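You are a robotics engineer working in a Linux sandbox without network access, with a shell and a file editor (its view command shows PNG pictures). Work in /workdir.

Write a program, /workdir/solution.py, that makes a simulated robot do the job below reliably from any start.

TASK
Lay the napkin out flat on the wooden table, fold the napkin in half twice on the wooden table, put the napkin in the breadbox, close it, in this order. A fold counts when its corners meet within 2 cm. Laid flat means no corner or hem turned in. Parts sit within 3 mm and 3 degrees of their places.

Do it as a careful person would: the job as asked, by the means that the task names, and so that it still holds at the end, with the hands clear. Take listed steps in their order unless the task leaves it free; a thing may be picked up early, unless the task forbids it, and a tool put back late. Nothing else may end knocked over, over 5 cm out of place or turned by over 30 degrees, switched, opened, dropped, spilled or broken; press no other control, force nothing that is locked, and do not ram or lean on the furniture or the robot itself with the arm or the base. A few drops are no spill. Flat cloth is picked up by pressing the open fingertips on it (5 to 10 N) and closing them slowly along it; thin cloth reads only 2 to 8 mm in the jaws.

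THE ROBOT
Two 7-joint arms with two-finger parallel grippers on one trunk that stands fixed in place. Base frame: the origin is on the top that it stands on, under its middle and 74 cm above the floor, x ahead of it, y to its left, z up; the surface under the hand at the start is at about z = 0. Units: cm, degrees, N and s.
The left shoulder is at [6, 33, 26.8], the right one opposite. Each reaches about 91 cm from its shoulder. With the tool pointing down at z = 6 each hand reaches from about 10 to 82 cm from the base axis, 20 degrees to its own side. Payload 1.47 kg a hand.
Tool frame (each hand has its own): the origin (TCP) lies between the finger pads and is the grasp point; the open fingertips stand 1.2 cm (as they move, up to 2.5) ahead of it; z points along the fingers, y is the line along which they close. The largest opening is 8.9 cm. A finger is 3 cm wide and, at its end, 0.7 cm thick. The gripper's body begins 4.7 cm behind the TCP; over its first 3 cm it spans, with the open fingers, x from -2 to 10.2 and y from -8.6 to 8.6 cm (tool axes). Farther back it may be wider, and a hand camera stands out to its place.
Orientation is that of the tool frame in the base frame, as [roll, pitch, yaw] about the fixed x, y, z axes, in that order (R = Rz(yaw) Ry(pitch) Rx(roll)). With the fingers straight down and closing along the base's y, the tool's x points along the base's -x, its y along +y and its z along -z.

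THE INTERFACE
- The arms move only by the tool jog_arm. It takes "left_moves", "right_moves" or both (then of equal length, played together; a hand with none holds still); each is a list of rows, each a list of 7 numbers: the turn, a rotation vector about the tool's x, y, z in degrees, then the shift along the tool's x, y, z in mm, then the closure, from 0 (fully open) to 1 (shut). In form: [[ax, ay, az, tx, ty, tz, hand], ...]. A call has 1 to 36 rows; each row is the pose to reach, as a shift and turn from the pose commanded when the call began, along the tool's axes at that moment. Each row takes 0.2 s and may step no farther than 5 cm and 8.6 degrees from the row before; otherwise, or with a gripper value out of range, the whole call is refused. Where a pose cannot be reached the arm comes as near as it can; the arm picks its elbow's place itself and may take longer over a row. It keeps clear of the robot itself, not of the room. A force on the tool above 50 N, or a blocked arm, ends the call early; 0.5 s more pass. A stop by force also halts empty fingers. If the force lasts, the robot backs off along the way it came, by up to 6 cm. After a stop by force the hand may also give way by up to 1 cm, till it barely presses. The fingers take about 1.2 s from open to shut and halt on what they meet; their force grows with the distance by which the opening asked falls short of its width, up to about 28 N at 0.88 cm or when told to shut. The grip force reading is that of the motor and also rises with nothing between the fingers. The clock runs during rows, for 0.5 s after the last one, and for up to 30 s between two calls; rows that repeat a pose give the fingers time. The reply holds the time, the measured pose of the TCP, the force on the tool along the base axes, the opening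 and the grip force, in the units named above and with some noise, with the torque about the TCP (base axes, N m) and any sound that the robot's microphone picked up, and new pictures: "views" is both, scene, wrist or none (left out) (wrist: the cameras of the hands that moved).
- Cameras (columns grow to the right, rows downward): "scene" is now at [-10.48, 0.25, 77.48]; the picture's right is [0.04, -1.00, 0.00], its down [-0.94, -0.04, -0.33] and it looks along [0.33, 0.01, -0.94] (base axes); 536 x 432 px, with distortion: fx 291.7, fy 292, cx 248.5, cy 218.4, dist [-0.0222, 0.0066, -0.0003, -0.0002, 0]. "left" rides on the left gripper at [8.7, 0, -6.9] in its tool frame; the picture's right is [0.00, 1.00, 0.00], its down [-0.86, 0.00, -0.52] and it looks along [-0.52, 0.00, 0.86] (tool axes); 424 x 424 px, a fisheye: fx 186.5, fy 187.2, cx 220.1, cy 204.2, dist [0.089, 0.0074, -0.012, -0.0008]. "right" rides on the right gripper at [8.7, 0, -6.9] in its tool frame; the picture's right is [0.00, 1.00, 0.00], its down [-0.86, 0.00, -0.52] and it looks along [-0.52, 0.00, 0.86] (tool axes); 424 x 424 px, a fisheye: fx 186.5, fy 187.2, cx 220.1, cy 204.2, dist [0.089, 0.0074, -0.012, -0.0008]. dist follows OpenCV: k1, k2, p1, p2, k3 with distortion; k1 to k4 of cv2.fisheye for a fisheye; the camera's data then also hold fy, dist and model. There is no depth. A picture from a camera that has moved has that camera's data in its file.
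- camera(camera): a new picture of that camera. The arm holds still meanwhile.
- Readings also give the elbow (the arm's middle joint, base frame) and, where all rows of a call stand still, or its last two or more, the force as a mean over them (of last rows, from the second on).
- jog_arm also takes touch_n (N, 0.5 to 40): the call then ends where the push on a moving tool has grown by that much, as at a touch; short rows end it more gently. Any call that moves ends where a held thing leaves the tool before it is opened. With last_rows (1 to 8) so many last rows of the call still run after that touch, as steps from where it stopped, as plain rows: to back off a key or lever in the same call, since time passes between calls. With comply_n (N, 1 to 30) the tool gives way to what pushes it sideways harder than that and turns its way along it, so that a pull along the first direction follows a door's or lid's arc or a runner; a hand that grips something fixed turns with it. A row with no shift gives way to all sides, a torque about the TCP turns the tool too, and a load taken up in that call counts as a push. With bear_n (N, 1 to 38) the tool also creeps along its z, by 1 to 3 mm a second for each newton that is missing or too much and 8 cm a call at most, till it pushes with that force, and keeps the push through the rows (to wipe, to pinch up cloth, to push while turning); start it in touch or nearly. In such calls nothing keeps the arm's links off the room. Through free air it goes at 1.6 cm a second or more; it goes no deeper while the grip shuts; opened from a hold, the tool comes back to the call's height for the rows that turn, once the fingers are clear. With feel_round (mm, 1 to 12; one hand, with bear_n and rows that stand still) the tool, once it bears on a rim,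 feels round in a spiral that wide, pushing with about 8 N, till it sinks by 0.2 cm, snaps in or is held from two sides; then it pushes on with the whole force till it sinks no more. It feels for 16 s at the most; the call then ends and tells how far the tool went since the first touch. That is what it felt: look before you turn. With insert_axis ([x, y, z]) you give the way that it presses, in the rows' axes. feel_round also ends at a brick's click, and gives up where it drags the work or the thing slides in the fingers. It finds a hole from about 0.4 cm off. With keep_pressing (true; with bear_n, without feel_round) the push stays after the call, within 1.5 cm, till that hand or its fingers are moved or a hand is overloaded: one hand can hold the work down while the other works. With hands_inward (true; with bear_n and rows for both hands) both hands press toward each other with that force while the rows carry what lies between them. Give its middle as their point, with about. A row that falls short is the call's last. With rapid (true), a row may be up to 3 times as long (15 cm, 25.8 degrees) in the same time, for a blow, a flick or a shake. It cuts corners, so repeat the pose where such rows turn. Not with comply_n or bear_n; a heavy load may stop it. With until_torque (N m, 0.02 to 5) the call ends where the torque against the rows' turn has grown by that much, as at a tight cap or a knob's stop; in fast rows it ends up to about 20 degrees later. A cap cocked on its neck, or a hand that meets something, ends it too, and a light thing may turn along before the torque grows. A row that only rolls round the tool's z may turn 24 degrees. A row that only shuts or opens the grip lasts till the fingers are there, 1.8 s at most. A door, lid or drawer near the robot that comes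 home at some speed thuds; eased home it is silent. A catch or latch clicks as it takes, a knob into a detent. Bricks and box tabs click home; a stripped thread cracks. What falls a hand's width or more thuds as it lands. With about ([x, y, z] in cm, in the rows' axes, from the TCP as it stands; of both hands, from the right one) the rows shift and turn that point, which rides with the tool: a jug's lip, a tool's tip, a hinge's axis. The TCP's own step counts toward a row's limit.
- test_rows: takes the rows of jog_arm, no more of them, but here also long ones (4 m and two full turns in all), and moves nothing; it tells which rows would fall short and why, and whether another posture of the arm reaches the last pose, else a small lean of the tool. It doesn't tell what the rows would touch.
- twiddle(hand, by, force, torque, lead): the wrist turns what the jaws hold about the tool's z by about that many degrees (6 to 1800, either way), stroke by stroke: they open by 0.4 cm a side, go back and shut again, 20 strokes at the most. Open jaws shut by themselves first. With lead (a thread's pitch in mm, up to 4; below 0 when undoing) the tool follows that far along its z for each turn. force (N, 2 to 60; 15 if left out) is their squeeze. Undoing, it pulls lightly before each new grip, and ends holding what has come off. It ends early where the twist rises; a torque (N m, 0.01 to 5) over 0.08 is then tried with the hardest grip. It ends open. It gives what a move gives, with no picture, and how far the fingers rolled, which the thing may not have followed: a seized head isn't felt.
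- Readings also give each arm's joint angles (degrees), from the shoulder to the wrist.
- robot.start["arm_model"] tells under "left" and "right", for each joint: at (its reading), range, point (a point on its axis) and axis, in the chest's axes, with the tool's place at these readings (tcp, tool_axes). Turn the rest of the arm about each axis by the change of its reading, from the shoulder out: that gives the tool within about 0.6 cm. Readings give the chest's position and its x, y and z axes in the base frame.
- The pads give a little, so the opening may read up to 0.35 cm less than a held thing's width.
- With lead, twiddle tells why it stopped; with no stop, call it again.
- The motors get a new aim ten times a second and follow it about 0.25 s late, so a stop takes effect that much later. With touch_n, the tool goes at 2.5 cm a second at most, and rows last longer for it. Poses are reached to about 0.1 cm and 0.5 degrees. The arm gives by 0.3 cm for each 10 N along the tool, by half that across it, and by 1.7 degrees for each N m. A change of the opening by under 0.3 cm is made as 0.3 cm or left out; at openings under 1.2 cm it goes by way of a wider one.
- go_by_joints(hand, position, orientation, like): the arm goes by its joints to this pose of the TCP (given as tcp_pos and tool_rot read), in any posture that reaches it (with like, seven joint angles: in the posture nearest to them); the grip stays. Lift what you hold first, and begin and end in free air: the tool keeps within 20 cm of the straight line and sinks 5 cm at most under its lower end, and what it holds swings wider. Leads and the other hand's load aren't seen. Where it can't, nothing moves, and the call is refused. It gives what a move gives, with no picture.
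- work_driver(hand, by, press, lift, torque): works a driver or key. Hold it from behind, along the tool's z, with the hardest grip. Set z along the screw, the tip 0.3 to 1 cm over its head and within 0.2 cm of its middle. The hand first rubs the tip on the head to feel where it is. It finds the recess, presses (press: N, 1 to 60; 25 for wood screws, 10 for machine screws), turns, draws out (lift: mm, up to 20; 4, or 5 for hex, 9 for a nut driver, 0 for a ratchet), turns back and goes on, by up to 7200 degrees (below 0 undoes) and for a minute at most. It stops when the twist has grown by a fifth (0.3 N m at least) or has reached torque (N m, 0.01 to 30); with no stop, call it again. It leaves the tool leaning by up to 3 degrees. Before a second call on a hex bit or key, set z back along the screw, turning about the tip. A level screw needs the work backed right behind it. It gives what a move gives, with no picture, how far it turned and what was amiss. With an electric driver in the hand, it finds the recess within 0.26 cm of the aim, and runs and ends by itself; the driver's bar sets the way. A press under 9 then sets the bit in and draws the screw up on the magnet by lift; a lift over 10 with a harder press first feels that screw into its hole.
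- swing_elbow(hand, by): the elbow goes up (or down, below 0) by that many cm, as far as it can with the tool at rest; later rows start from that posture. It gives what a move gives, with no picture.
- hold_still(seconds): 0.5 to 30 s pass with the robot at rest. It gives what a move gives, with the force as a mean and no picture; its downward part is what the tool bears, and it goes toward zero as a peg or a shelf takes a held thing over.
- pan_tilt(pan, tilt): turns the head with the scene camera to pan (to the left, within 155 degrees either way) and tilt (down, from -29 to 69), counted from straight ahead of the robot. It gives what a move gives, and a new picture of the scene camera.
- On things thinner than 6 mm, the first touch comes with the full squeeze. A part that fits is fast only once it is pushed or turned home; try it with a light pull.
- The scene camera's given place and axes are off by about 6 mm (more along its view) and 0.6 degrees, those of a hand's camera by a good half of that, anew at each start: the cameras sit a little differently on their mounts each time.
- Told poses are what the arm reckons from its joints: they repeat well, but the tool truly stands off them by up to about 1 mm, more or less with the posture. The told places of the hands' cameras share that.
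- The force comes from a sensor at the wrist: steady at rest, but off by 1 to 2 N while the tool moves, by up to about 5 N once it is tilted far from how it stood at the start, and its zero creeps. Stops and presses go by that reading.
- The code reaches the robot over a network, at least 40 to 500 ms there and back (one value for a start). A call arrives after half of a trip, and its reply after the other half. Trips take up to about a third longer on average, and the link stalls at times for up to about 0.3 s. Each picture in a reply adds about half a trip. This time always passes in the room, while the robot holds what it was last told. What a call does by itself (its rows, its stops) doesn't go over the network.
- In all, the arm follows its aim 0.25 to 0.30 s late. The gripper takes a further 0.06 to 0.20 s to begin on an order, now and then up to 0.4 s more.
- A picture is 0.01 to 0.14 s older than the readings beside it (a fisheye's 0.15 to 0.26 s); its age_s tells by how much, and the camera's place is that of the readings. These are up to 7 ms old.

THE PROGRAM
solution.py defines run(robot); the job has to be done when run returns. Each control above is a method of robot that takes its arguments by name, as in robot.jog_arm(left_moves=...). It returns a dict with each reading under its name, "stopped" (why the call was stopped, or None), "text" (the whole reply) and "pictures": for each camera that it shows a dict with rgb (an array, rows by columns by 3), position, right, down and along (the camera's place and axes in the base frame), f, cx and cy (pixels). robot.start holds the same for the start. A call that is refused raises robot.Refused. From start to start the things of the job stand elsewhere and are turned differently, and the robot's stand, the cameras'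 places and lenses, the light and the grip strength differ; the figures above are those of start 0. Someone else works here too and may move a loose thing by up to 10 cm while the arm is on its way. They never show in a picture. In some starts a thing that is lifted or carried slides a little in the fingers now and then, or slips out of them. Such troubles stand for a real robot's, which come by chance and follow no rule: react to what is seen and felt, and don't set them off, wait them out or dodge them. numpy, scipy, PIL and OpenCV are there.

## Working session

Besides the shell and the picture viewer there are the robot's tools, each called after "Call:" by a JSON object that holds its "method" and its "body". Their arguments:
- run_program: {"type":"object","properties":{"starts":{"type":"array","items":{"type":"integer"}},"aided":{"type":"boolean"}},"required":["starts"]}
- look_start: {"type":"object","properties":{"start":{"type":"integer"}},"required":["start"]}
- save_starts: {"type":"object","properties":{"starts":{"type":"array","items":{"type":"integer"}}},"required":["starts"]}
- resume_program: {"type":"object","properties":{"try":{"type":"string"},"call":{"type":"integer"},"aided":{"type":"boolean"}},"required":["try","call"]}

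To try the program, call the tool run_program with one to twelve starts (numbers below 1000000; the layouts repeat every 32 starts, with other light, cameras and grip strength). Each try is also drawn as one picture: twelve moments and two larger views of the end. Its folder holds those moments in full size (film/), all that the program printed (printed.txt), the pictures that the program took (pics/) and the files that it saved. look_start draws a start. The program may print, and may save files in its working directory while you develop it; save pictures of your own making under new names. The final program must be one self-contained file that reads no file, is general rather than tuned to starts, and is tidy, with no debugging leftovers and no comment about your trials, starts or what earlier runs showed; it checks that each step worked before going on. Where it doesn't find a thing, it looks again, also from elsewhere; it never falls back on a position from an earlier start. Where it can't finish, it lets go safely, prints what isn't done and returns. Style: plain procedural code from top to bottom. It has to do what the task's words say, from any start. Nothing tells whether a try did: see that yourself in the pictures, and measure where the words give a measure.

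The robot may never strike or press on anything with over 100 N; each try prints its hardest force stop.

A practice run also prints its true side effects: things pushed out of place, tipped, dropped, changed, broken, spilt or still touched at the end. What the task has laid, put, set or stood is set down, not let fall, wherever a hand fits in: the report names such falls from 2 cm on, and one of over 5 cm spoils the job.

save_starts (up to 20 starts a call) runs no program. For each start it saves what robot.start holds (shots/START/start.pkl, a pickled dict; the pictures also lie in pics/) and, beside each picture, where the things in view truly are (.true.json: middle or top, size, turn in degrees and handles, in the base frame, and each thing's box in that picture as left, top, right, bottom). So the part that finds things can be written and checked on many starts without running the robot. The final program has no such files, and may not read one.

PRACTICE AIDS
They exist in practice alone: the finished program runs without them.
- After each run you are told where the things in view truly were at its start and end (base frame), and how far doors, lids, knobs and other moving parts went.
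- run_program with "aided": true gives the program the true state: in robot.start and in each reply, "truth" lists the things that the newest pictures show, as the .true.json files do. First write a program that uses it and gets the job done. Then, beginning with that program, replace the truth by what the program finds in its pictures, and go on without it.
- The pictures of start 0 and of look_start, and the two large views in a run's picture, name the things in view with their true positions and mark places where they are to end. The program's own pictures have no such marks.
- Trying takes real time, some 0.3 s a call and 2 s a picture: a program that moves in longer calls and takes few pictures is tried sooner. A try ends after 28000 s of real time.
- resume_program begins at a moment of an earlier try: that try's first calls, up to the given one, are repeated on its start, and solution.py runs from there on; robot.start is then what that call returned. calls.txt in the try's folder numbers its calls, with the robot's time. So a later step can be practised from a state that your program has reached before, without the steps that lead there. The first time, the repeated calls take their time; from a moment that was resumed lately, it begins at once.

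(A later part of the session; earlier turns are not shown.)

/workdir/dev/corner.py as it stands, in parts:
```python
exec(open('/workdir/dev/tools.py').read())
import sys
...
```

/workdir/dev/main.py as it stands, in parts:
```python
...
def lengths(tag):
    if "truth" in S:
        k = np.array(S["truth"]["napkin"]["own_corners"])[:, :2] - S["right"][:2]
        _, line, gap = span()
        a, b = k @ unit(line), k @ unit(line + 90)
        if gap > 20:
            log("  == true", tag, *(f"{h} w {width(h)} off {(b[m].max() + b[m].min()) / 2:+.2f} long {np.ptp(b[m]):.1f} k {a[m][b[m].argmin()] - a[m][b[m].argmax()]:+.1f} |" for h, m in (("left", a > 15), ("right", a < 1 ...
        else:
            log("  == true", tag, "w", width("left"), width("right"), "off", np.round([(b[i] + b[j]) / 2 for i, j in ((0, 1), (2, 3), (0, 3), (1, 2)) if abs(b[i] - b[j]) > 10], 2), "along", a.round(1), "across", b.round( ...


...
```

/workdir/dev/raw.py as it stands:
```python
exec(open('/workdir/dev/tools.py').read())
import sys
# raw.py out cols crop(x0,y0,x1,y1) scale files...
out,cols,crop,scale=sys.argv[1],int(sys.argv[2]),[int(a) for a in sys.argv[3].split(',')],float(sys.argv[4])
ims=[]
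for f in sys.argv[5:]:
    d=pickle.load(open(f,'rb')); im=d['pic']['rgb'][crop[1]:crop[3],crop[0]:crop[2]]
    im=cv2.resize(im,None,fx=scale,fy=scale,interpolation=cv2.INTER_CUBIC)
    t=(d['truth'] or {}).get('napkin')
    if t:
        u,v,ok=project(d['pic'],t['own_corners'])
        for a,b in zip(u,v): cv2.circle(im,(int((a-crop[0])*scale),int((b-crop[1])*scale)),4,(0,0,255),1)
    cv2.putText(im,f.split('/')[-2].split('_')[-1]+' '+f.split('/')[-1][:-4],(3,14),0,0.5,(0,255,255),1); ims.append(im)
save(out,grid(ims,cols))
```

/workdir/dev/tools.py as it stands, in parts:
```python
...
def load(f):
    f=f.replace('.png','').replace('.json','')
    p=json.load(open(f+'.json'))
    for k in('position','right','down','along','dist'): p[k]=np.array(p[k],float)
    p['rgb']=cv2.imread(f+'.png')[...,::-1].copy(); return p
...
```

```bash
cd /workdir; grep -vE "^     (left|right)|SHORT" runs/050_start0/log.txt | sed 's/np.float64//g' | cut -c1-200; cat runs/050_start0/printed.txt | tail
```

```text
[u] call=3 t=421.1 real=7
     napkin [[19.6, 14.7, 0.1], [19.8, 48.8, 0.1], [54.1, 49.3, 0.1], [53.5, 15.6, 0.3]] 1.0 0.7 apart [33.7 33.9 34.1 34.3 47.3 48.9]
   rect {45: [53.8, 48.9], 135: [19.6, 49.3], -135: [19.6, 15.2], -45: [53.5, 15.1]} yaw 0 sides [34.2 34.1 33.9 33.7] short [ 0.6  0.8 -0.2  0.6] area 1154 dent 0.4
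[pulled] call=9 t=437.6 real=44
[u] call=14 t=446.5 real=66
     napkin [[19.6, 14.8, 0.1], [19.6, 49.0, 0.1], [54.0, 49.5, 0.1], [53.8, 15.3, 0.1]] 1.0 0.7 apart [34.2 34.2 34.2 34.4 48.  48.9]
   rect {45: [53.7, 49.0], 135: [19.4, 49.4], -135: [19.6, 15.2], -45: [53.8, 14.9]} yaw 0 sides [34.3 34.2 34.2 34.1] short [ 0.5  0.6 -0.1  0.6] area 1166 dent 0.4
   aim left -0.28 [36.84 47.52]
   aim right -0.13 [36.82 16.76]
  == true hover left w 5.21 off -0.30 long 34.4 k +0.3 | right w 5.15 off -0.02 long 34.2 k +0.3 |
     press left 0.60 z 2.39 right 0.38 z 2.38
     press left -0.11 z 2.37 right 0.38 z 2.38
[gathered] call=23 t=469.0 real=131
   servo moved [-2.1   2.67] amp [0.1  0.09] [0.09 0.08]
   servo moved [-2.52  2.29] amp [0.13 0.12] [0.12 0.09]
  == misses {'left': (0.19), 'right': (-0.22)}
  == true pinched left w 0.2 off +0.38 long 29.6 k +1.0 | right w 0.2 off +0.08 long 29.3 k +1.1 |
[gathered] call=26 t=475.9 real=165
   aim left 0.04 [36.81 47.52]
   aim right 0.37 [36.45 16.75]
  == true hover left w 5.21 off +0.11 long 30.6 k +1.2 | right w 5.21 off +0.08 long 30.8 k +1.0 |
     press left 0.55 z 2.40 right 0.01 z 2.37
     press left -0.16 z 2.39 right 0.01 z 2.37
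[gathered] call=34 t=495.9 real=246
   servo moved [-1.27  1.23] amp [0.03 0.04] [0.09 0.08]
   servo moved [-2.02  1.  ] amp [0.12 0.04] [0.1  0.09]
  == misses {'left': (-0.12), 'right': (-0.61)}
  == true pinched left w 0.2 off +0.07 long 28.6 k +1.2 | right w 0.31 off -0.44 long 28.8 k +1.2 |
[gathered] call=37 t=501.2 real=281
   aim left -0.29 [37.1  47.52]
   aim right 0.32 [36.13 16.75]
  == true hover left w 5.15 off -0.35 long 28.8 k +1.1 | right w 5.21 off +0.04 long 30.2 k +0.6 |
     press left 0.57 z 2.38 right 0.60 z 2.38
     press left 0.13 z 2.38 right -0.12 z 2.38
[gathered] call=45 t=521.6 real=380
   servo moved [-2.8   3.26] amp [0.06 0.06] [0.08 0.08]
   servo moved [-1.42  3.24] amp [0.11 0.07] [0.11 0.1 ]
  == misses {'left': (0.13), 'right': (0.81)}
  == true pinched left w 1.12 off +0.31 long 28.7 k +1.5 | right w 0.28 off -0.42 long 29.1 k +1.5 |
[gathered] call=48 t=530.7 real=422
   aim left -0.2 [37.3  47.52]
   aim right -0.09 [36.22 16.75]
  == true hover left w 5.21 off -0.05 long 28.7 k +1.3 | right w 5.15 off -0.06 long 30.2 k +0.9 |
     press left 0.67 z 2.39 right 0.71 z 2.40
     press left -0.07 z 2.39 right -0.29 z 2.40
[gathered] call=56 t=550.0 real=501
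   servo moved [-3.02  1.12] amp [0.06 0.06] [0.09 0.08]
   servo moved [-1.45  3.07] amp [0.11 0.1 ] [0.12 0.1 ]
  == misses {'left': (-1.05), 'right': (0.71)}
  == true pinched left w 0.95 off +0.71 long 27.6 k +1.9 | right w 0.45 off -0.60 long 29.2 k +2.1 |
[gathered] call=59 t=555.0 real=525
   aim left -0.45 [37.75 47.52]
   aim right -0.11 [36.32 16.75]
  == true hover left w 5.21 off -0.08 long 28.0 k +1.6 | right w 5.15 off -0.44 long 30.3 k +1.6 |
     press left 0.07 z 2.39 right 0.45 z 2.40
     press left -0.00 z 2.38 right -0.05 z 2.40
[gathered] call=67 t=574.9 real=616
   servo moved [-3.07  2.87] amp [0.06 0.07] [0.09 0.1 ]
   servo moved [-1.81  3.24] amp [0.08 0.03] [0.09 0.1 ]
  == misses {'left': (-0.2), 'right': (0.62)}
  == true pinched left w 0.28 off +1.75 long 25.4 k +2.8 | right w 0.45 off -0.78 long 29.1 k +2.9 |
[gathered] call=70 t=579.1 real=644
   aim right 0.0 [36.32 16.75]
  == true hover left w 0.28 off +1.78 long 25.3 k +3.1 | right w 5.15 off -1.08 long 29.1 k +3.2 |
     press right 0.25 z 2.39
[gathered] call=76 t=596.0 real=740
   servo moved [-2.15  3.08] amp [0.03 0.03] [0.1 0.1]
  == misses {'right': (0.37)}
  == true pinched left w 0.28 off +1.77 long 25.4 k +3.0 | right w 0.39 off -0.98 long 28.8 k +3.3 |
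  == true 4.5 left w 0.28 off +1.70 long 24.8 k +2.7 | right w 0.2 off -0.81 long 28.8 k +2.9 |
  == true 7 left w 0.28 off +1.62 long 22.0 k +2.6 | right w 0.2 off -0.62 long 26.3 k +2.7 |
  == true 11 left w 0.28 off +2.42 long 15.1 k +2.8 | right w 0.2 off -0.75 long 20.6 k +3.0 |
  == Ah call 85 w 0.28 0.2 k0 [57.4  0.7  3.1] rel0 [[-0.7, 34.2, 0.3], [1.9, 36.1, 3.5], [0.8, 2.8, -0.8]] top 19.2 max 36.3
  == Ad call 87 w 0.28 0.2 k0 [52.3  1.8  0.1] rel0 [[-2.8, 34.2, 0.0], [-4.7, 35.8, 0.0], [0.8, 2.1, 0.0]] top 2.6 max 36.1
[Aend] call=93 t=625.1 real=895
     napkin [[51.8, 1.7, 0.1], [49.4, 35.9, 0.1], [47.1, 37.7, 0.1], [52.6, 3.9, 0.1]] 0.48 2.7 apart [ 2.3  2.9 32.2 34.2 34.3 36.3]
   rect {45: [49.4, 37.0], 135: [34.1, 35.6], -135: [35.6, 0.9], -45: [52.5, 1.9]} yaw 4 sides [15.3 34.8 16.9 35.2] short [1.2 0.2 0.2 0.6] area 555 dent 1.1
  == Ae call 93 w 8.88 8.88 k0 [51.8  1.7  0.1] rel0 [[-2.4, 34.2, 0.0], [-4.7, 36.0, 0.0], [0.8, 2.2, 0.0]] top 2.7 max 36.3
strip False
   spots {'left': array([49.23019837, 19.32662521]), 'right': array([36.54917172, 18.39152517])} 4.2
     press left 0.53 z 2.54 right 0.35 z 2.36
     press left 0.14 z 2.53 right 0.34 z 2.36
[gathered] call=101 t=644.8 real=952
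   servo moved [-1.09  1.09] amp [0.08 0.09] [0.09 0.09]
   servo moved [-1.52  1.41] amp [0.08 0.06] [0.12 0.13]
  == true hover w 8.57 8.65 off [-0.72  1.33] along [13.7 14.1 12.  14.5] across [-16.6  15.2  17.1 -14.4]
     press left 0.37 z 1.63 right -0.11 z 1.48
[gathered] call=109 t=665.1 real=1021
   servo moved [-4.84  4.59] amp [0.08 0.09] [0.04 0.07]
   servo moved [-6.07  5.56] amp [0.08 0.06] [0.11 0.12]
  == misses {'left': (-0.12), 'right': (-0.26)}
  == true pinched w 1.04 0.31 off [-0.75  1.23] along [13.8 13.6 11.2 14.3] across [-12.9  11.4  13.3 -10.8]
  == Bp call 111 w 1.04 0.31 k0 [51.1  6.5  0.1] rel0 [[-1.2, 24.3, 0.0], [-3.6, 26.1, 0.0], [0.4, 2.1, 0.0]] top 4.4 max 26.3
  == Bh call 113 w 1.04 0.31 k0 [43.2 26.5  0.1] rel0 [[0.9, 2.2, 1.6], [1.1, 2.4, 1.7], [3.4, -0.5, 3.4]] top 19.4 max 4.8
  == Bd call 115 w 1.04 0.31 k0 [39.6 23.1  0.1] rel0 [[4.0, 0.5, 0.1], [5.3, 0.2, 0.7], [7.4, -3.0, 0.2]] top 5.1 max 8.0
[Bend] call=122 t=687.8 real=1143
     napkin [[39.7, 23.1, 0.1], [43.6, 23.5, 0.2], [44.9, 23.1, 0.7], [47.0, 20.0, 0.3]] 0.26 2.5 apart [1.4 3.8 3.9 4.9 5.2 7.9]
   rect {45: [46.5, 24.0], 135: [29.1, 22.2], -135: [30.9, 4.0], -45: [47.6, 4.9]} yaw 3 sides [17.6 18.3 16.7 19.1] short [2.1 0.7 1.2 0.2] area 308 dent 1.7
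  == Be call 122 w 8.88 8.88 k0 [39.7 23.1  0.1] rel0 [[3.9, 0.4, 0.1], [5.2, 0.0, 0.6], [7.3, -3.1, 0.2]] top 2.5 max 7.9
packet True
     press left -0.56 z 2.72 right 0.74 z 2.65
     press left -0.55 z 2.70 right -0.07 z 2.62
     press left 0.54 z 2.70 right 0.00 z 2.62
     press left -0.10 z 2.69 right 0.02 z 2.62
[gathered] call=132 t=709.2 real=1226
  == Cp call 133 w 0.81 0.73 k0 [39.8 23.1  0.1] rel0 [[4.0, 0.3, 0.0], [6.2, -1.0, 0.0], [7.4, -3.0, 0.1]] top 2.3 max 8.0
   STOPPED: stopped in row 4 (right hand): the held thing left the tool; the commanded pose is now the measured one ('left', array([45.,  3.,  7.,  2., 10., -0.]), [20.59, 26.3, 51.81], [19.3, 23.0, 1
[lost] call=134 t=711.2 real=1242
  File "solution.py", line 1494, in run
    r = stow(r); log("stowed", is_stowed(r))
  File "solution.py", line 1308, in stow
    carry(together(stage(mid - 0.3 * left, 5.5, line), stage(box + 14.5 * left, 8.5, yaw), stage(box + 10 * left, 8.7, yaw)), 2); state("Cr")
    ~~~~~^^^^^^^^^^^^^^^^^^^^^^^^^^^^^^^^^^^^^^^^^^^^^^^^^^^^^^^^^^^^^^^^^^^^^^^^^^^^^^^^^^^^^^^^^^^^^^^^^^^^^^^^^^^^^^^^^^^^^^^
  File "solution.py", line 781, in carry
    raise Trouble("the napkin was lost or a hand was stopped")
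<run_path>.Trouble: the napkin was lost or a hand was stopped
```

```bash
cd /workdir/runs; cat > /tmp/e2.py <<'EOF'
exec(open('/workdir/dev/tools.py').read())
import re
for f in sorted(glob.glob('0[34]*/k*_Ap.pkl'))+['050_start0/k024_ridge.pkl']:
    run_=f.split('/')[0]; al=sorted(glob.glob(run_+'/k*.pkl')); prev=[g for g in al[:al.index(f)] if 'ridge' not in g][-1]
    d=pickle.load(open(f,'rb')); k=np.array(d['truth']['napkin']['own_corners'])[:,:2]; k0=np.array(pickle.load(open(prev,'rb'))['truth']['napkin']['own_corners'])[:,:2]
    Lh,Rh=d['hands']['left'],d['hands']['right']
    t=(Lh[:2]-Rh[:2]); t/=np.linalg.norm(t); n=np.array([t[1],-t[0]])
    a=(k-Rh[:2])@t; b=(k-Rh[:2])@n; b0=(k0-Rh[:2])@n; a0=(k0-Rh[:2])@t
    out=run_.ljust(12)
    for h,m,q in (('L',a>15,Lh),('R',a<15,Rh)):
        i,j=np.flatnonzero(m&(b>0))[0],np.flatnonzero(m&(b<0))[0]
        out+=f' | {h} len {b0[i]-b0[j]:.1f} aim {(b0[i]+b0[j])/2:+.2f} far {b[i]-b0[i]:+.1f} near {b[j]-b0[j]:+.1f} -> {(b[i]+b[j])/2:+.2f} k {a0[i]-a0[j]:+.1f}>{a[i]-a[j]:+.1f} lean {q[4:]@n:+.1f}'
    print(out)
EOF
python /tmp/e2.py; for d in 048_start1 048_start28 048_start5; do grep -A8 "spots" $d/log.txt | head -9 | cut -c1-150; done
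```

```text
039_start0   | L len 34.3 aim -0.02 far -2.3 near +2.6 -> +0.12 k +0.8>+1.1 lean -0.3 | R len 33.9 aim -0.12 far -2.1 near +2.3 -> -0.02 k +1.2>+1.2 lean -0.3
047_start0   | L len 34.3 aim -0.17 far -2.5 near +2.5 -> -0.17 k +0.6>+0.8 lean +0.6 | R len 33.9 aim -0.44 far -2.2 near +2.5 -> -0.29 k +1.0>+1.0 lean +0.1
048_start1   | L len 34.0 aim -0.13 far -1.9 near +2.9 -> +0.38 k -0.2>-0.5 lean -0.3 | R len 33.2 aim -0.22 far -2.1 near +2.5 -> -0.03 k +0.1>-0.2 lean -0.3
048_start28  | L len 34.1 aim -0.51 far -1.8 near +3.4 -> +0.28 k +0.8>-0.7 lean +0.2 | R len 34.3 aim -0.43 far -2.4 near +1.6 -> -0.82 k -0.1>-1.0 lean +0.1
048_start5   | L len 33.9 aim -0.28 far -2.2 near +2.4 -> -0.17 k -0.3>-0.5 lean +0.0 | R len 34.0 aim -0.32 far -2.4 near +2.1 -> -0.47 k +0.1>-0.6 lean +0.2
049_start0   | L len 34.5 aim -0.53 far -2.9 near +3.6 -> -0.18 k +0.6>+1.1 lean +0.4 | R len 34.2 aim -0.62 far -2.6 near +3.2 -> -0.32 k +0.8>+1.2 lean +0.0
050_start0   | L len 34.4 aim -0.38 far -2.4 near +2.4 -> -0.38 k +0.6>+1.0 lean -0.2 | R len 34.2 aim -0.33 far -2.2 near +2.7 -> -0.08 k +0.6>+1.1 lean -0.3
   spots {'left': array([40.55242529, 39.92386057]), 'right': array([41.5240656 ,  9.54823378])} 91.8
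     press left -0.01 z 2.34 right 0.28 z 2.35
[ridge] call=163 t=354.0 real=1171
     left [40.8 40.   2.6 92.  -0.3 -0.2] force=[-1.0, -1.2, 9.2] moment=[0.09, -0.01, 0.02] grip_width=0.2 elbow=[13.1, 34.42, 55.71]
     right [41.7  9.9  2.6 92.  -0.3 -0.2] force=[-0.9, -0.3, 7.8] moment=[-0.02, 0.09, 0.01] grip_width=0.24 elbow=[18.11, -16.8, 48.7]
  == Ap call 164 w 0.2 0.24 k0 [56.   7.9  0.1] rel0 [[-0.3, 34.2, 0.0], [-29.5, 33.8, 0.5], [-28.6, -0.6, 0.0]] top 1.8 max 44.9
   SHORT right 0.774562395561336 [62.6  2.7 20.  90.3 -2.5 -1.6] [62.6  2.3 19.3 89.9 -2.2 -1.6] ["left joints allow a turn about the tool's z of: [30
  == Ah call 166 w 0.2 0.24 k0 [61.8 -0.3  2.7] rel0 [[-1.2, 33.2, -1.1], [-2.5, 33.8, -0.9], [-0.4, 0.2, 0.0]] top 18.4 max 33.9
  == Ad call 168 w 0.2 0.24 k0 [56.7 -0.2  0.1] rel0 [[1.4, 34.0, 0.0], [0.1, 34.8, 0.0], [-0.4, 0.2, 0.0]] top 2.4 max 34.8
   spots {'left': array([38.9745115 , 41.52792748]), 'right': array([40.88748523, 11.21617026])} 93.6
     press left 1.11 z 2.38 right 0.47 z 2.43
     press left -0.01 z 2.38 right -0.05 z 2.42
[ridge] call=152 t=335.8 real=1401
     left [39.3 41.5  2.6 93.4  0.2 -0.1] force=[0.7, -1.4, 8.1] moment=[0.02, -0.01, 0.02] grip_width=0.78 elbow=[12.2, 34.71, 55.9]
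     right [41.1 11.4  2.7 93.5  0.1 -0.3] force=[1.2, -0.3, 8.0] moment=[-0.07, -0.03, 0.01] grip_width=0.78 elbow=[17.89, -15.99, 48.19]
  == Ap call 153 w 0.78 0.78 k0 [25.  42.7  0.7] rel0 [[0.3, -33.8, -0.6], [30.5, -33.0, -0.5], [28.9, 1.0, -0.4]] top 1.4 max 45.0
   SHORT right 0.7927263079832767 [62.3  3.3 20.  90.  -2.5 -1.6] [62.1  3.  19.2 90.1 -2.4 -1.3] ["left joints allow a turn about the tool's z of: [3
  == Ah call 155 w 0.22 0.18 k0 [60.3 36.   1.9] rel0 [[1.5, -33.2, -1.1], [2.0, -34.8, 0.4], [1.7, -0.9, 0.3]] top 17.9 max 34.9
   spots {'left': array([35.31733077, 46.61100918]), 'right': array([36.37020407, 16.06575286])} 92.0
     press left 0.53 z 2.39 right 0.44 z 2.37
     press left 0.27 z 2.36 right -0.01 z 2.37
[ridge] call=151 t=326.9 real=1267
     left [35.6 46.7  2.6 92.1  0.  -0.4] force=[0.3, -0.2, 8.0] moment=[-0.01, -0.04, 0.02] grip_width=0.64 elbow=[10.49, 35.11, 56.2]
     right [36.6 16.3  2.6 91.9  0.2 -0.4] force=[0.6, 0.7, 7.9] moment=[-0.01, -0.12, -0.01] grip_width=0.2 elbow=[16.91, -14.39, 47.3]
  == Ap call 152 w 0.64 0.2 k0 [50.9 14.5  0.1] rel0 [[-29.5, -0.4, 0.1], [-30.2, 33.8, 0.2], [-0.9, 34.2, 0.0]] top 2.1 max 45.3
   SHORT right 0.6830006988752249 [57.7 -2.5 20.  90.1  0.   0. ] [57.6 -2.6 19.3 90.1  0.1  0.2] ["left joints allow a turn about the tool's z of: [2
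  == Ah call 154 w 0.2 0.2 k0 [56.5 -4.3  2.7] rel0 [[-0.5, 1.2, -1.4], [0.7, 35.0, -0.2], [1.0, 33.9, 0.0]] top 18.4 max 35.0
```

```bash
cd /workdir; python dev/raw.py /tmp/a.png 3 40,20,400,340 1.4 runs/050_start0/k02[45]_ridge.pkl runs/050_start0/k028_ridge.pkl runs/050_start0/k*_B[hde]*.pkl runs/050_start0/k*_Cp.pkl runs/050_start0/k10[45]_ridge.pkl
```

```text
(no output)
```

View /tmp/a.png

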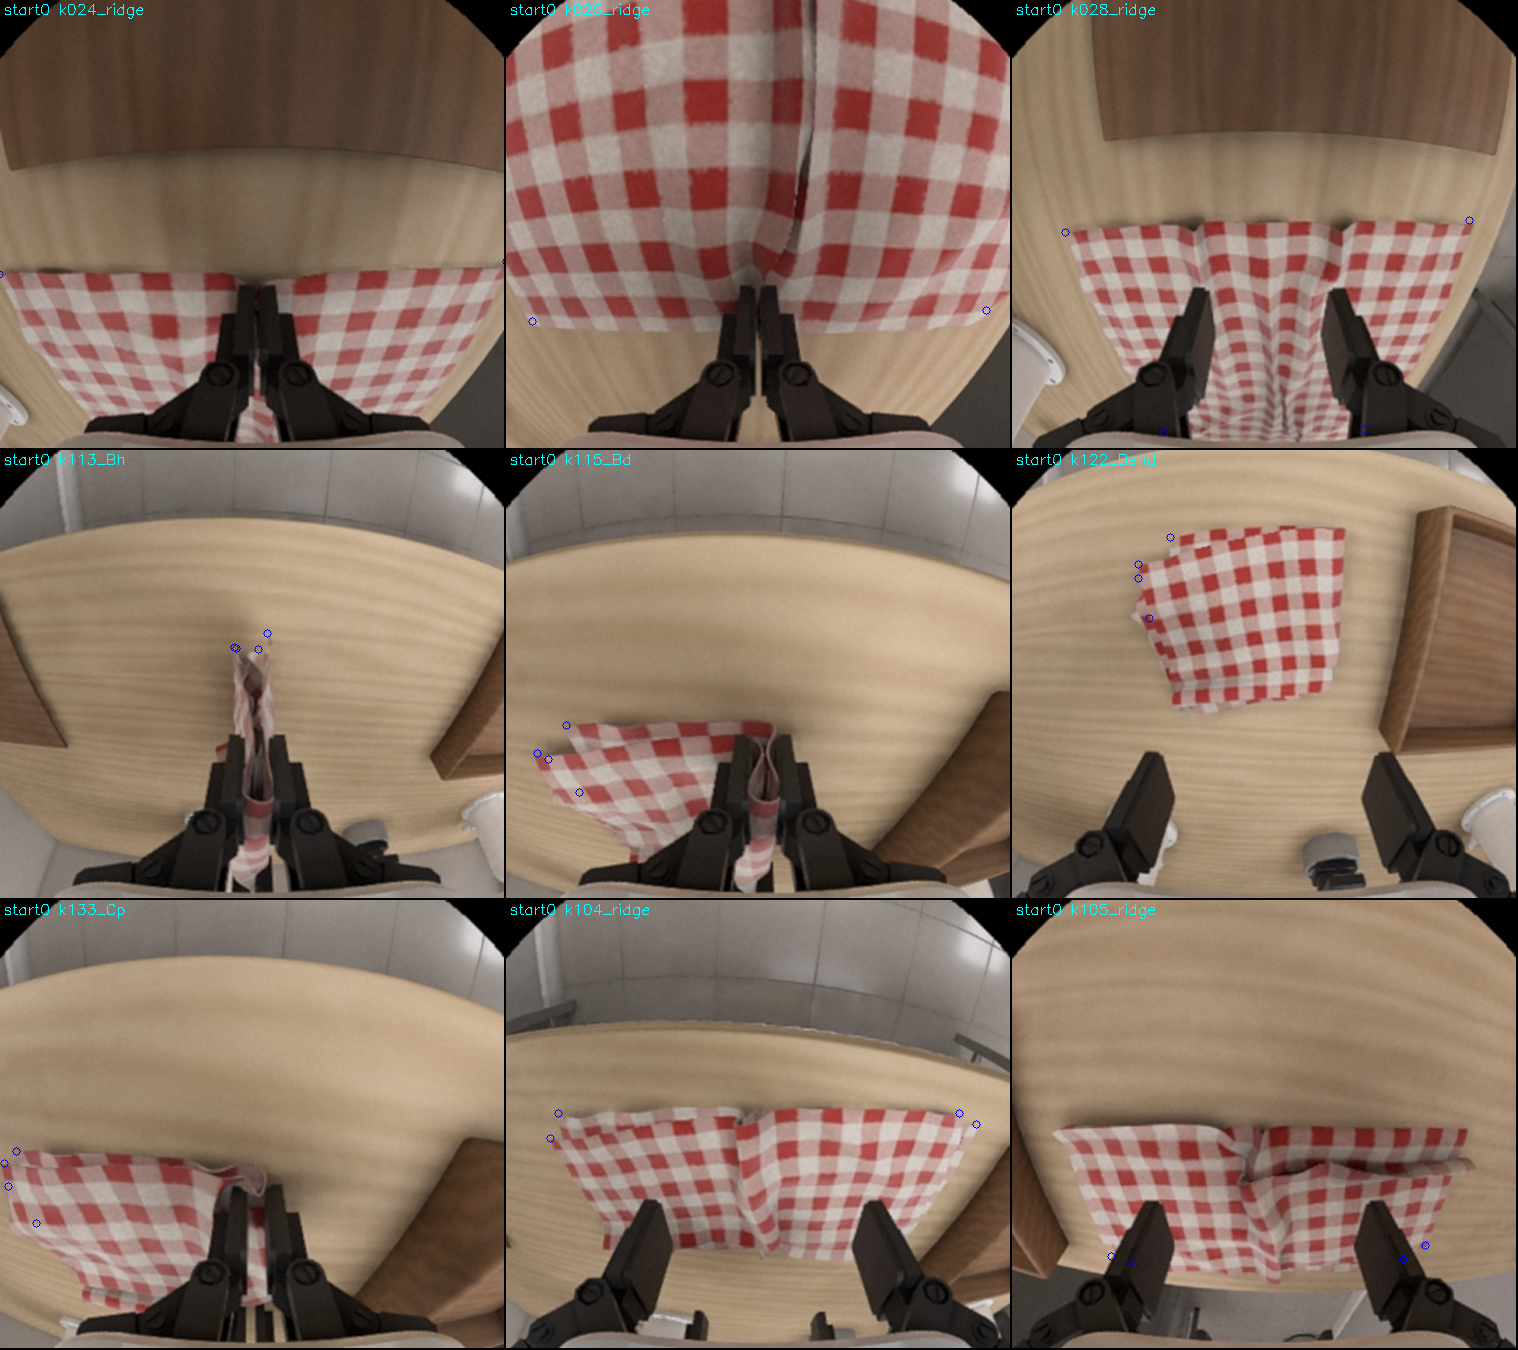

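```bash
cd /workdir/dev; wc -l base.py vis.py vbox.py main.py; cat base.py
```

```text
  213 base.py
  163 vis.py
  139 vbox.py
  961 main.py
 1476 total
import time
import numpy as np
import cv2
from scipy.spatial.transform import Rotation as Rot

S = {}
np.set_printoptions(suppress=True, linewidth=200)


def log(*a):
    with open("log.txt", "a") as f:
        print(*a, file=f)

HANDS = ("left", "right")
BASE = {"left": np.array([6.0, 33.0]), "right": np.array([6.0, -33.0])}


def unit(deg):
    return np.array([np.cos(np.radians(deg)), np.sin(np.radians(deg))])


def angle(v):
    return float(np.degrees(np.arctan2(v[1], v[0])))


def wrap(a, period=360.0):
    return (a + period / 2) % period - period / 2


def rotation(pose):
    """pose = [x, y, z, cam, tx, ty]: cam is the bearing of the hand's camera from the fingers, (tx, ty) the lean of the hand's top in degrees."""
    lean = Rot.from_rotvec([-pose[5], pose[4], 0.0], degrees=True)
    return (lean * Rot.from_euler("z", pose[3], degrees=True)).as_matrix() @ np.diag([1.0, -1.0, -1.0])


def P(xy, z, cam, lean=(0.0, 0.0)):
    return np.array([xy[0], xy[1], z, cam, lean[0], lean[1]], float)


def twist(h, xy, cam):
    return wrap(cam - angle(np.asarray(xy[:2]) - BASE[h]))


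def note(r):
    S["n"] = S.get("n", -1) + 1
    if "time_s" in r:
        S["last"] = r
    for h in HANDS:
        if h + "_tcp_pos" in r:
            p = np.array(r[h + "_tcp_pos"], float)
            R = Rot.from_euler("xyz", r[h + "_tool_rot"], degrees=True).as_matrix()
            up = -R[:, 2]
            lean = up[:2] / (np.linalg.norm(up[:2]) + 1e-9) * np.degrees(np.arccos(np.clip(up[2], -1, 1)))
            cam = angle(Rot.from_rotvec([lean[1], -lean[0], 0.0], degrees=True).apply(R[:, 0]))
            tw = twist(h, p, cam)
            roll = r[h + "_joint angles"][6] * (1 if h == "left" else -1)
            S[h] = P(p, p[2], angle(p[:2] - BASE[h]) + roll + wrap(tw - roll), lean)
    if "truth" in r:
        tr = r["truth"]
        for t in (tr["things"] if isinstance(tr, dict) else tr):
            S.setdefault("truth", {})[t["name"]] = t
    return r


def begin(robot):
    S["robot"] = robot
    note(robot.start)
    S["grip"] = {h: float(np.clip(1 - robot.start[h + "_grip_width"] / 8.9, 0, 1)) if robot.start[h + "_grip_force"] < 10 else 1.0 for h in HANDS}


def rows_for(h, poses, grips):
    p0, R0 = S[h][:3], rotation(S[h])
    return [[*map(float, Rot.from_matrix(R0.T @ rotation(q)).as_rotvec(degrees=True)), *map(float, R0.T @ (q[:3] - p0) * 10), float(g)] for q, g in zip(poses, grips)]


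def play(paths, grips=None, views="none", **kw):
    n = len(next(iter(paths.values())))
    grips = grips or {}
    for i in range(0, n, 36):
        args = {}
        for h, poses in paths.items():
            g = np.broadcast_to(grips.get(h, S["grip"][h]), n)[i:i + 36]
            args[h + "_moves"] = rows_for(h, poses[i:i + 36], g)
            S["grip"][h] = float(g[-1])
        r = note(S["robot"].jog_arm(**args, views=views if i + 36 >= n else "none", **kw))
        if r["stopped"]:
            if "touch_n" not in kw:
                log("   STOPPED:", r["stopped"], *((h, S[h].round(0), r[h + "_elbow"], r[h + "_joint angles"]) for h in paths))
            break
    for h in paths:
        e = np.linalg.norm(S[h][:3] - paths[h][-1][:3])
        if e > 0.6 and not r["stopped"] and "bear_n" not in kw:
            log("   SHORT", h, e, paths[h][-1].round(1), S[h].round(1), [l for l in r["text"].split("\n") if not l.startswith(("left_", "right_", "chest", "head", "time"))])
    return r


def between(h, a, b, t, curved):
    q = a + (b - a) * t
    if curved:
        u, v = a[:2] - BASE[h], b[:2] - BASE[h]
        q[:2] = BASE[h] + unit(angle(u) * (1 - t) + angle(v) * t) * (np.linalg.norm(u) * (1 - t) + np.linalg.norm(v) * t)
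    return q


def off_the_wall(h, q):
    """Leans the hand away from its base where the elbow would else swing back to the wall behind the table."""
    out = q[:2] - BASE[h]
    more = np.arange(0.0, 40.0)
    c, s = unit(-q[4:] @ unit(angle(out)) - more)
    wr, wz = np.linalg.norm(out) - 24.7 * s - 7.6 * c, q[2] + 24.7 * c - 7.6 * s - 26.8
    d = np.clip(np.hypot(wr, wz), 14, 64.5)
    elbow = 29.8 * np.sin(np.arctan2(wr, wz) - np.arccos((29.8**2 + d * d - 35.1**2) / (2 * 29.8 * d)))
    behind = elbow * max(0.1, unit(max(0, abs(angle(out)) - 25))[0])
    return q + np.r_[0, 0, 0, 0, unit(angle(out)) * np.interp(S.get("edge", 60) - 75, np.maximum.accumulate(behind), more)]


def route(goals, step=4.0, turn=7.5, curved=False):
    """Rows through each hand's poses, played together, none longer than step or turning more than turn."""
    goals = {h: (g if isinstance(g, list) else [g]) for h, g in goals.items()}
    paths = {h: [S[h]] for h in goals}
    for k in range(max(len(g) for g in goals.values())):
        fine = {}
        for h, g in goals.items():
            q = g[min(k, len(g) - 1)].copy()
            q[3] = angle(q[:2] - BASE[h]) + twist(h, q, q[3])
            fine[h] = np.array([paths[h][-1]] + [off_the_wall(h, between(h, paths[h][-1], q, t, curved)) for t in np.arange(1, 21) / 20])
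        steps = np.diff(list(fine.values()), axis=1)
        cost = np.maximum(np.linalg.norm(steps[..., :3], axis=2) / step, np.linalg.norm(steps[..., 3:], axis=2) / turn).max(0)
        cost = np.r_[0, np.cumsum(cost + 1e-6)]
        for h in goals:
            paths[h] += [np.array([np.interp(c, cost, col) for col in fine[h].T]) for c in np.linspace(0, cost[-1], int(cost[-1]) + 2)[1:]]
    return {h: p[1:] for h, p in paths.items()}


def move(goals, step=4.0, turn=7.5, curved=False, **kw):
    return play(route(goals, step, turn, curved), **kw)


def shifted(h, dx=0.0, dy=0.0, dz=0.0):
    return S[h] + [dx, dy, dz, 0, 0, 0]


def closure(width):
    return float(np.clip(1 - width / 8.9, 0, 1))


def show(tag, *hands):
    r = S["last"]
    log(f"[{tag}] call={S['n']} t={r.get('time_s')} real={time.time() - S.setdefault('t0', time.time()):.0f}")
    for h in hands:
        log("    ", h, S[h].round(1), *(f"{k}={r.get(h + '_' + k)}" for k in ("force", "moment", "grip_width", "elbow")))


def nap():
    t = S.get("truth", {}).get("napkin")
    if t:
        k = np.array(t["own_corners"])
        d = np.linalg.norm(k[:, None] - k, axis=2)[np.triu_indices(4, 1)]
        log("     napkin", t["own_corners"], t["lies_open"], t["top_z"], "apart", np.sort(d).round(1))
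    return t


def lid_truth():
    for name in ("breadbox", "breadbox lid"):
        t = S.get("truth", {}).get(name)
        if t:
            log("     true", name, t.get("centre"), t.get("yaw"), t.get("tilt"), t.get("foot_top_z"))


def snap(cam, tag="pic"):
    pic = note(S["robot"].camera(camera=cam))["pictures"][cam]
    keep(pic, tag)
    return pic


def keep(pic, tag):
    import pickle
    pickle.dump({"pic": pic, "truth": S.get("truth"), "hands": {h: S[h] for h in HANDS}, "S": {k: S[k] for k in ("mount", "box", "lid", "edge") if k in S}}, open(f"k{S['n']:03d}_{tag}.pkl", "wb"))


def air(h, xy, z, cam):
    """A pose that leans toward the arm's base as far as its reach needs."""
    out = np.asarray(xy[:2], float) - BASE[h]
    r = np.linalg.norm(out)
    for t in range(0, 85):
        c, s = unit(t)
        if np.hypot(r - 24.7 * s - 7.6 * c, z + 24.7 * c - 7.6 * s - 26.8) < 61:
            break
    return P(xy, z, cam, -out / r * t)


def posture(h, pose):
    """Joint angles near the pose with the elbow straight up."""
    out = pose[:2] - BASE[h]
    r = np.linalg.norm(out)
    t = -pose[4:] @ out / r
    c, s = unit(t)
    wr, wz = r - 24.7 * s - 7.6 * c, pose[2] + 24.7 * c - 7.6 * s - 26.8
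    d = np.clip(np.hypot(wr, wz), 14, 64.5)
    j4 = 202.9 - np.degrees(np.arccos((29.8**2 + 35.1**2 - d * d) / (2 * 29.8 * 35.1)))
    j2 = np.degrees(np.arctan2(wr, wz) - np.arccos((29.8**2 + d * d - 35.1**2) / (2 * 29.8 * d))) - 10.2
    side = -1 if h == "left" else 1
    return [float(a) for a in (side * angle(out), j2, 0, j4, 0, 180 - j4 - j2 + t, -side * twist(h, pose, pose[3]))]


def swing(h, pose):
    try:
        r = note(S["robot"].go_by_joints(hand=h, position=[float(a) for a in pose[:3]], orientation=[float(a) for a in Rot.from_matrix(rotation(pose)).as_euler("xyz", degrees=True)], like=posture(h, pose)))
        if r["stopped"]:
            log("   swing stopped", r["stopped"])
    except S["robot"].Refused as e:
        log("   swing refused", h, pose.round(1), e)
        move({h: pose})
```

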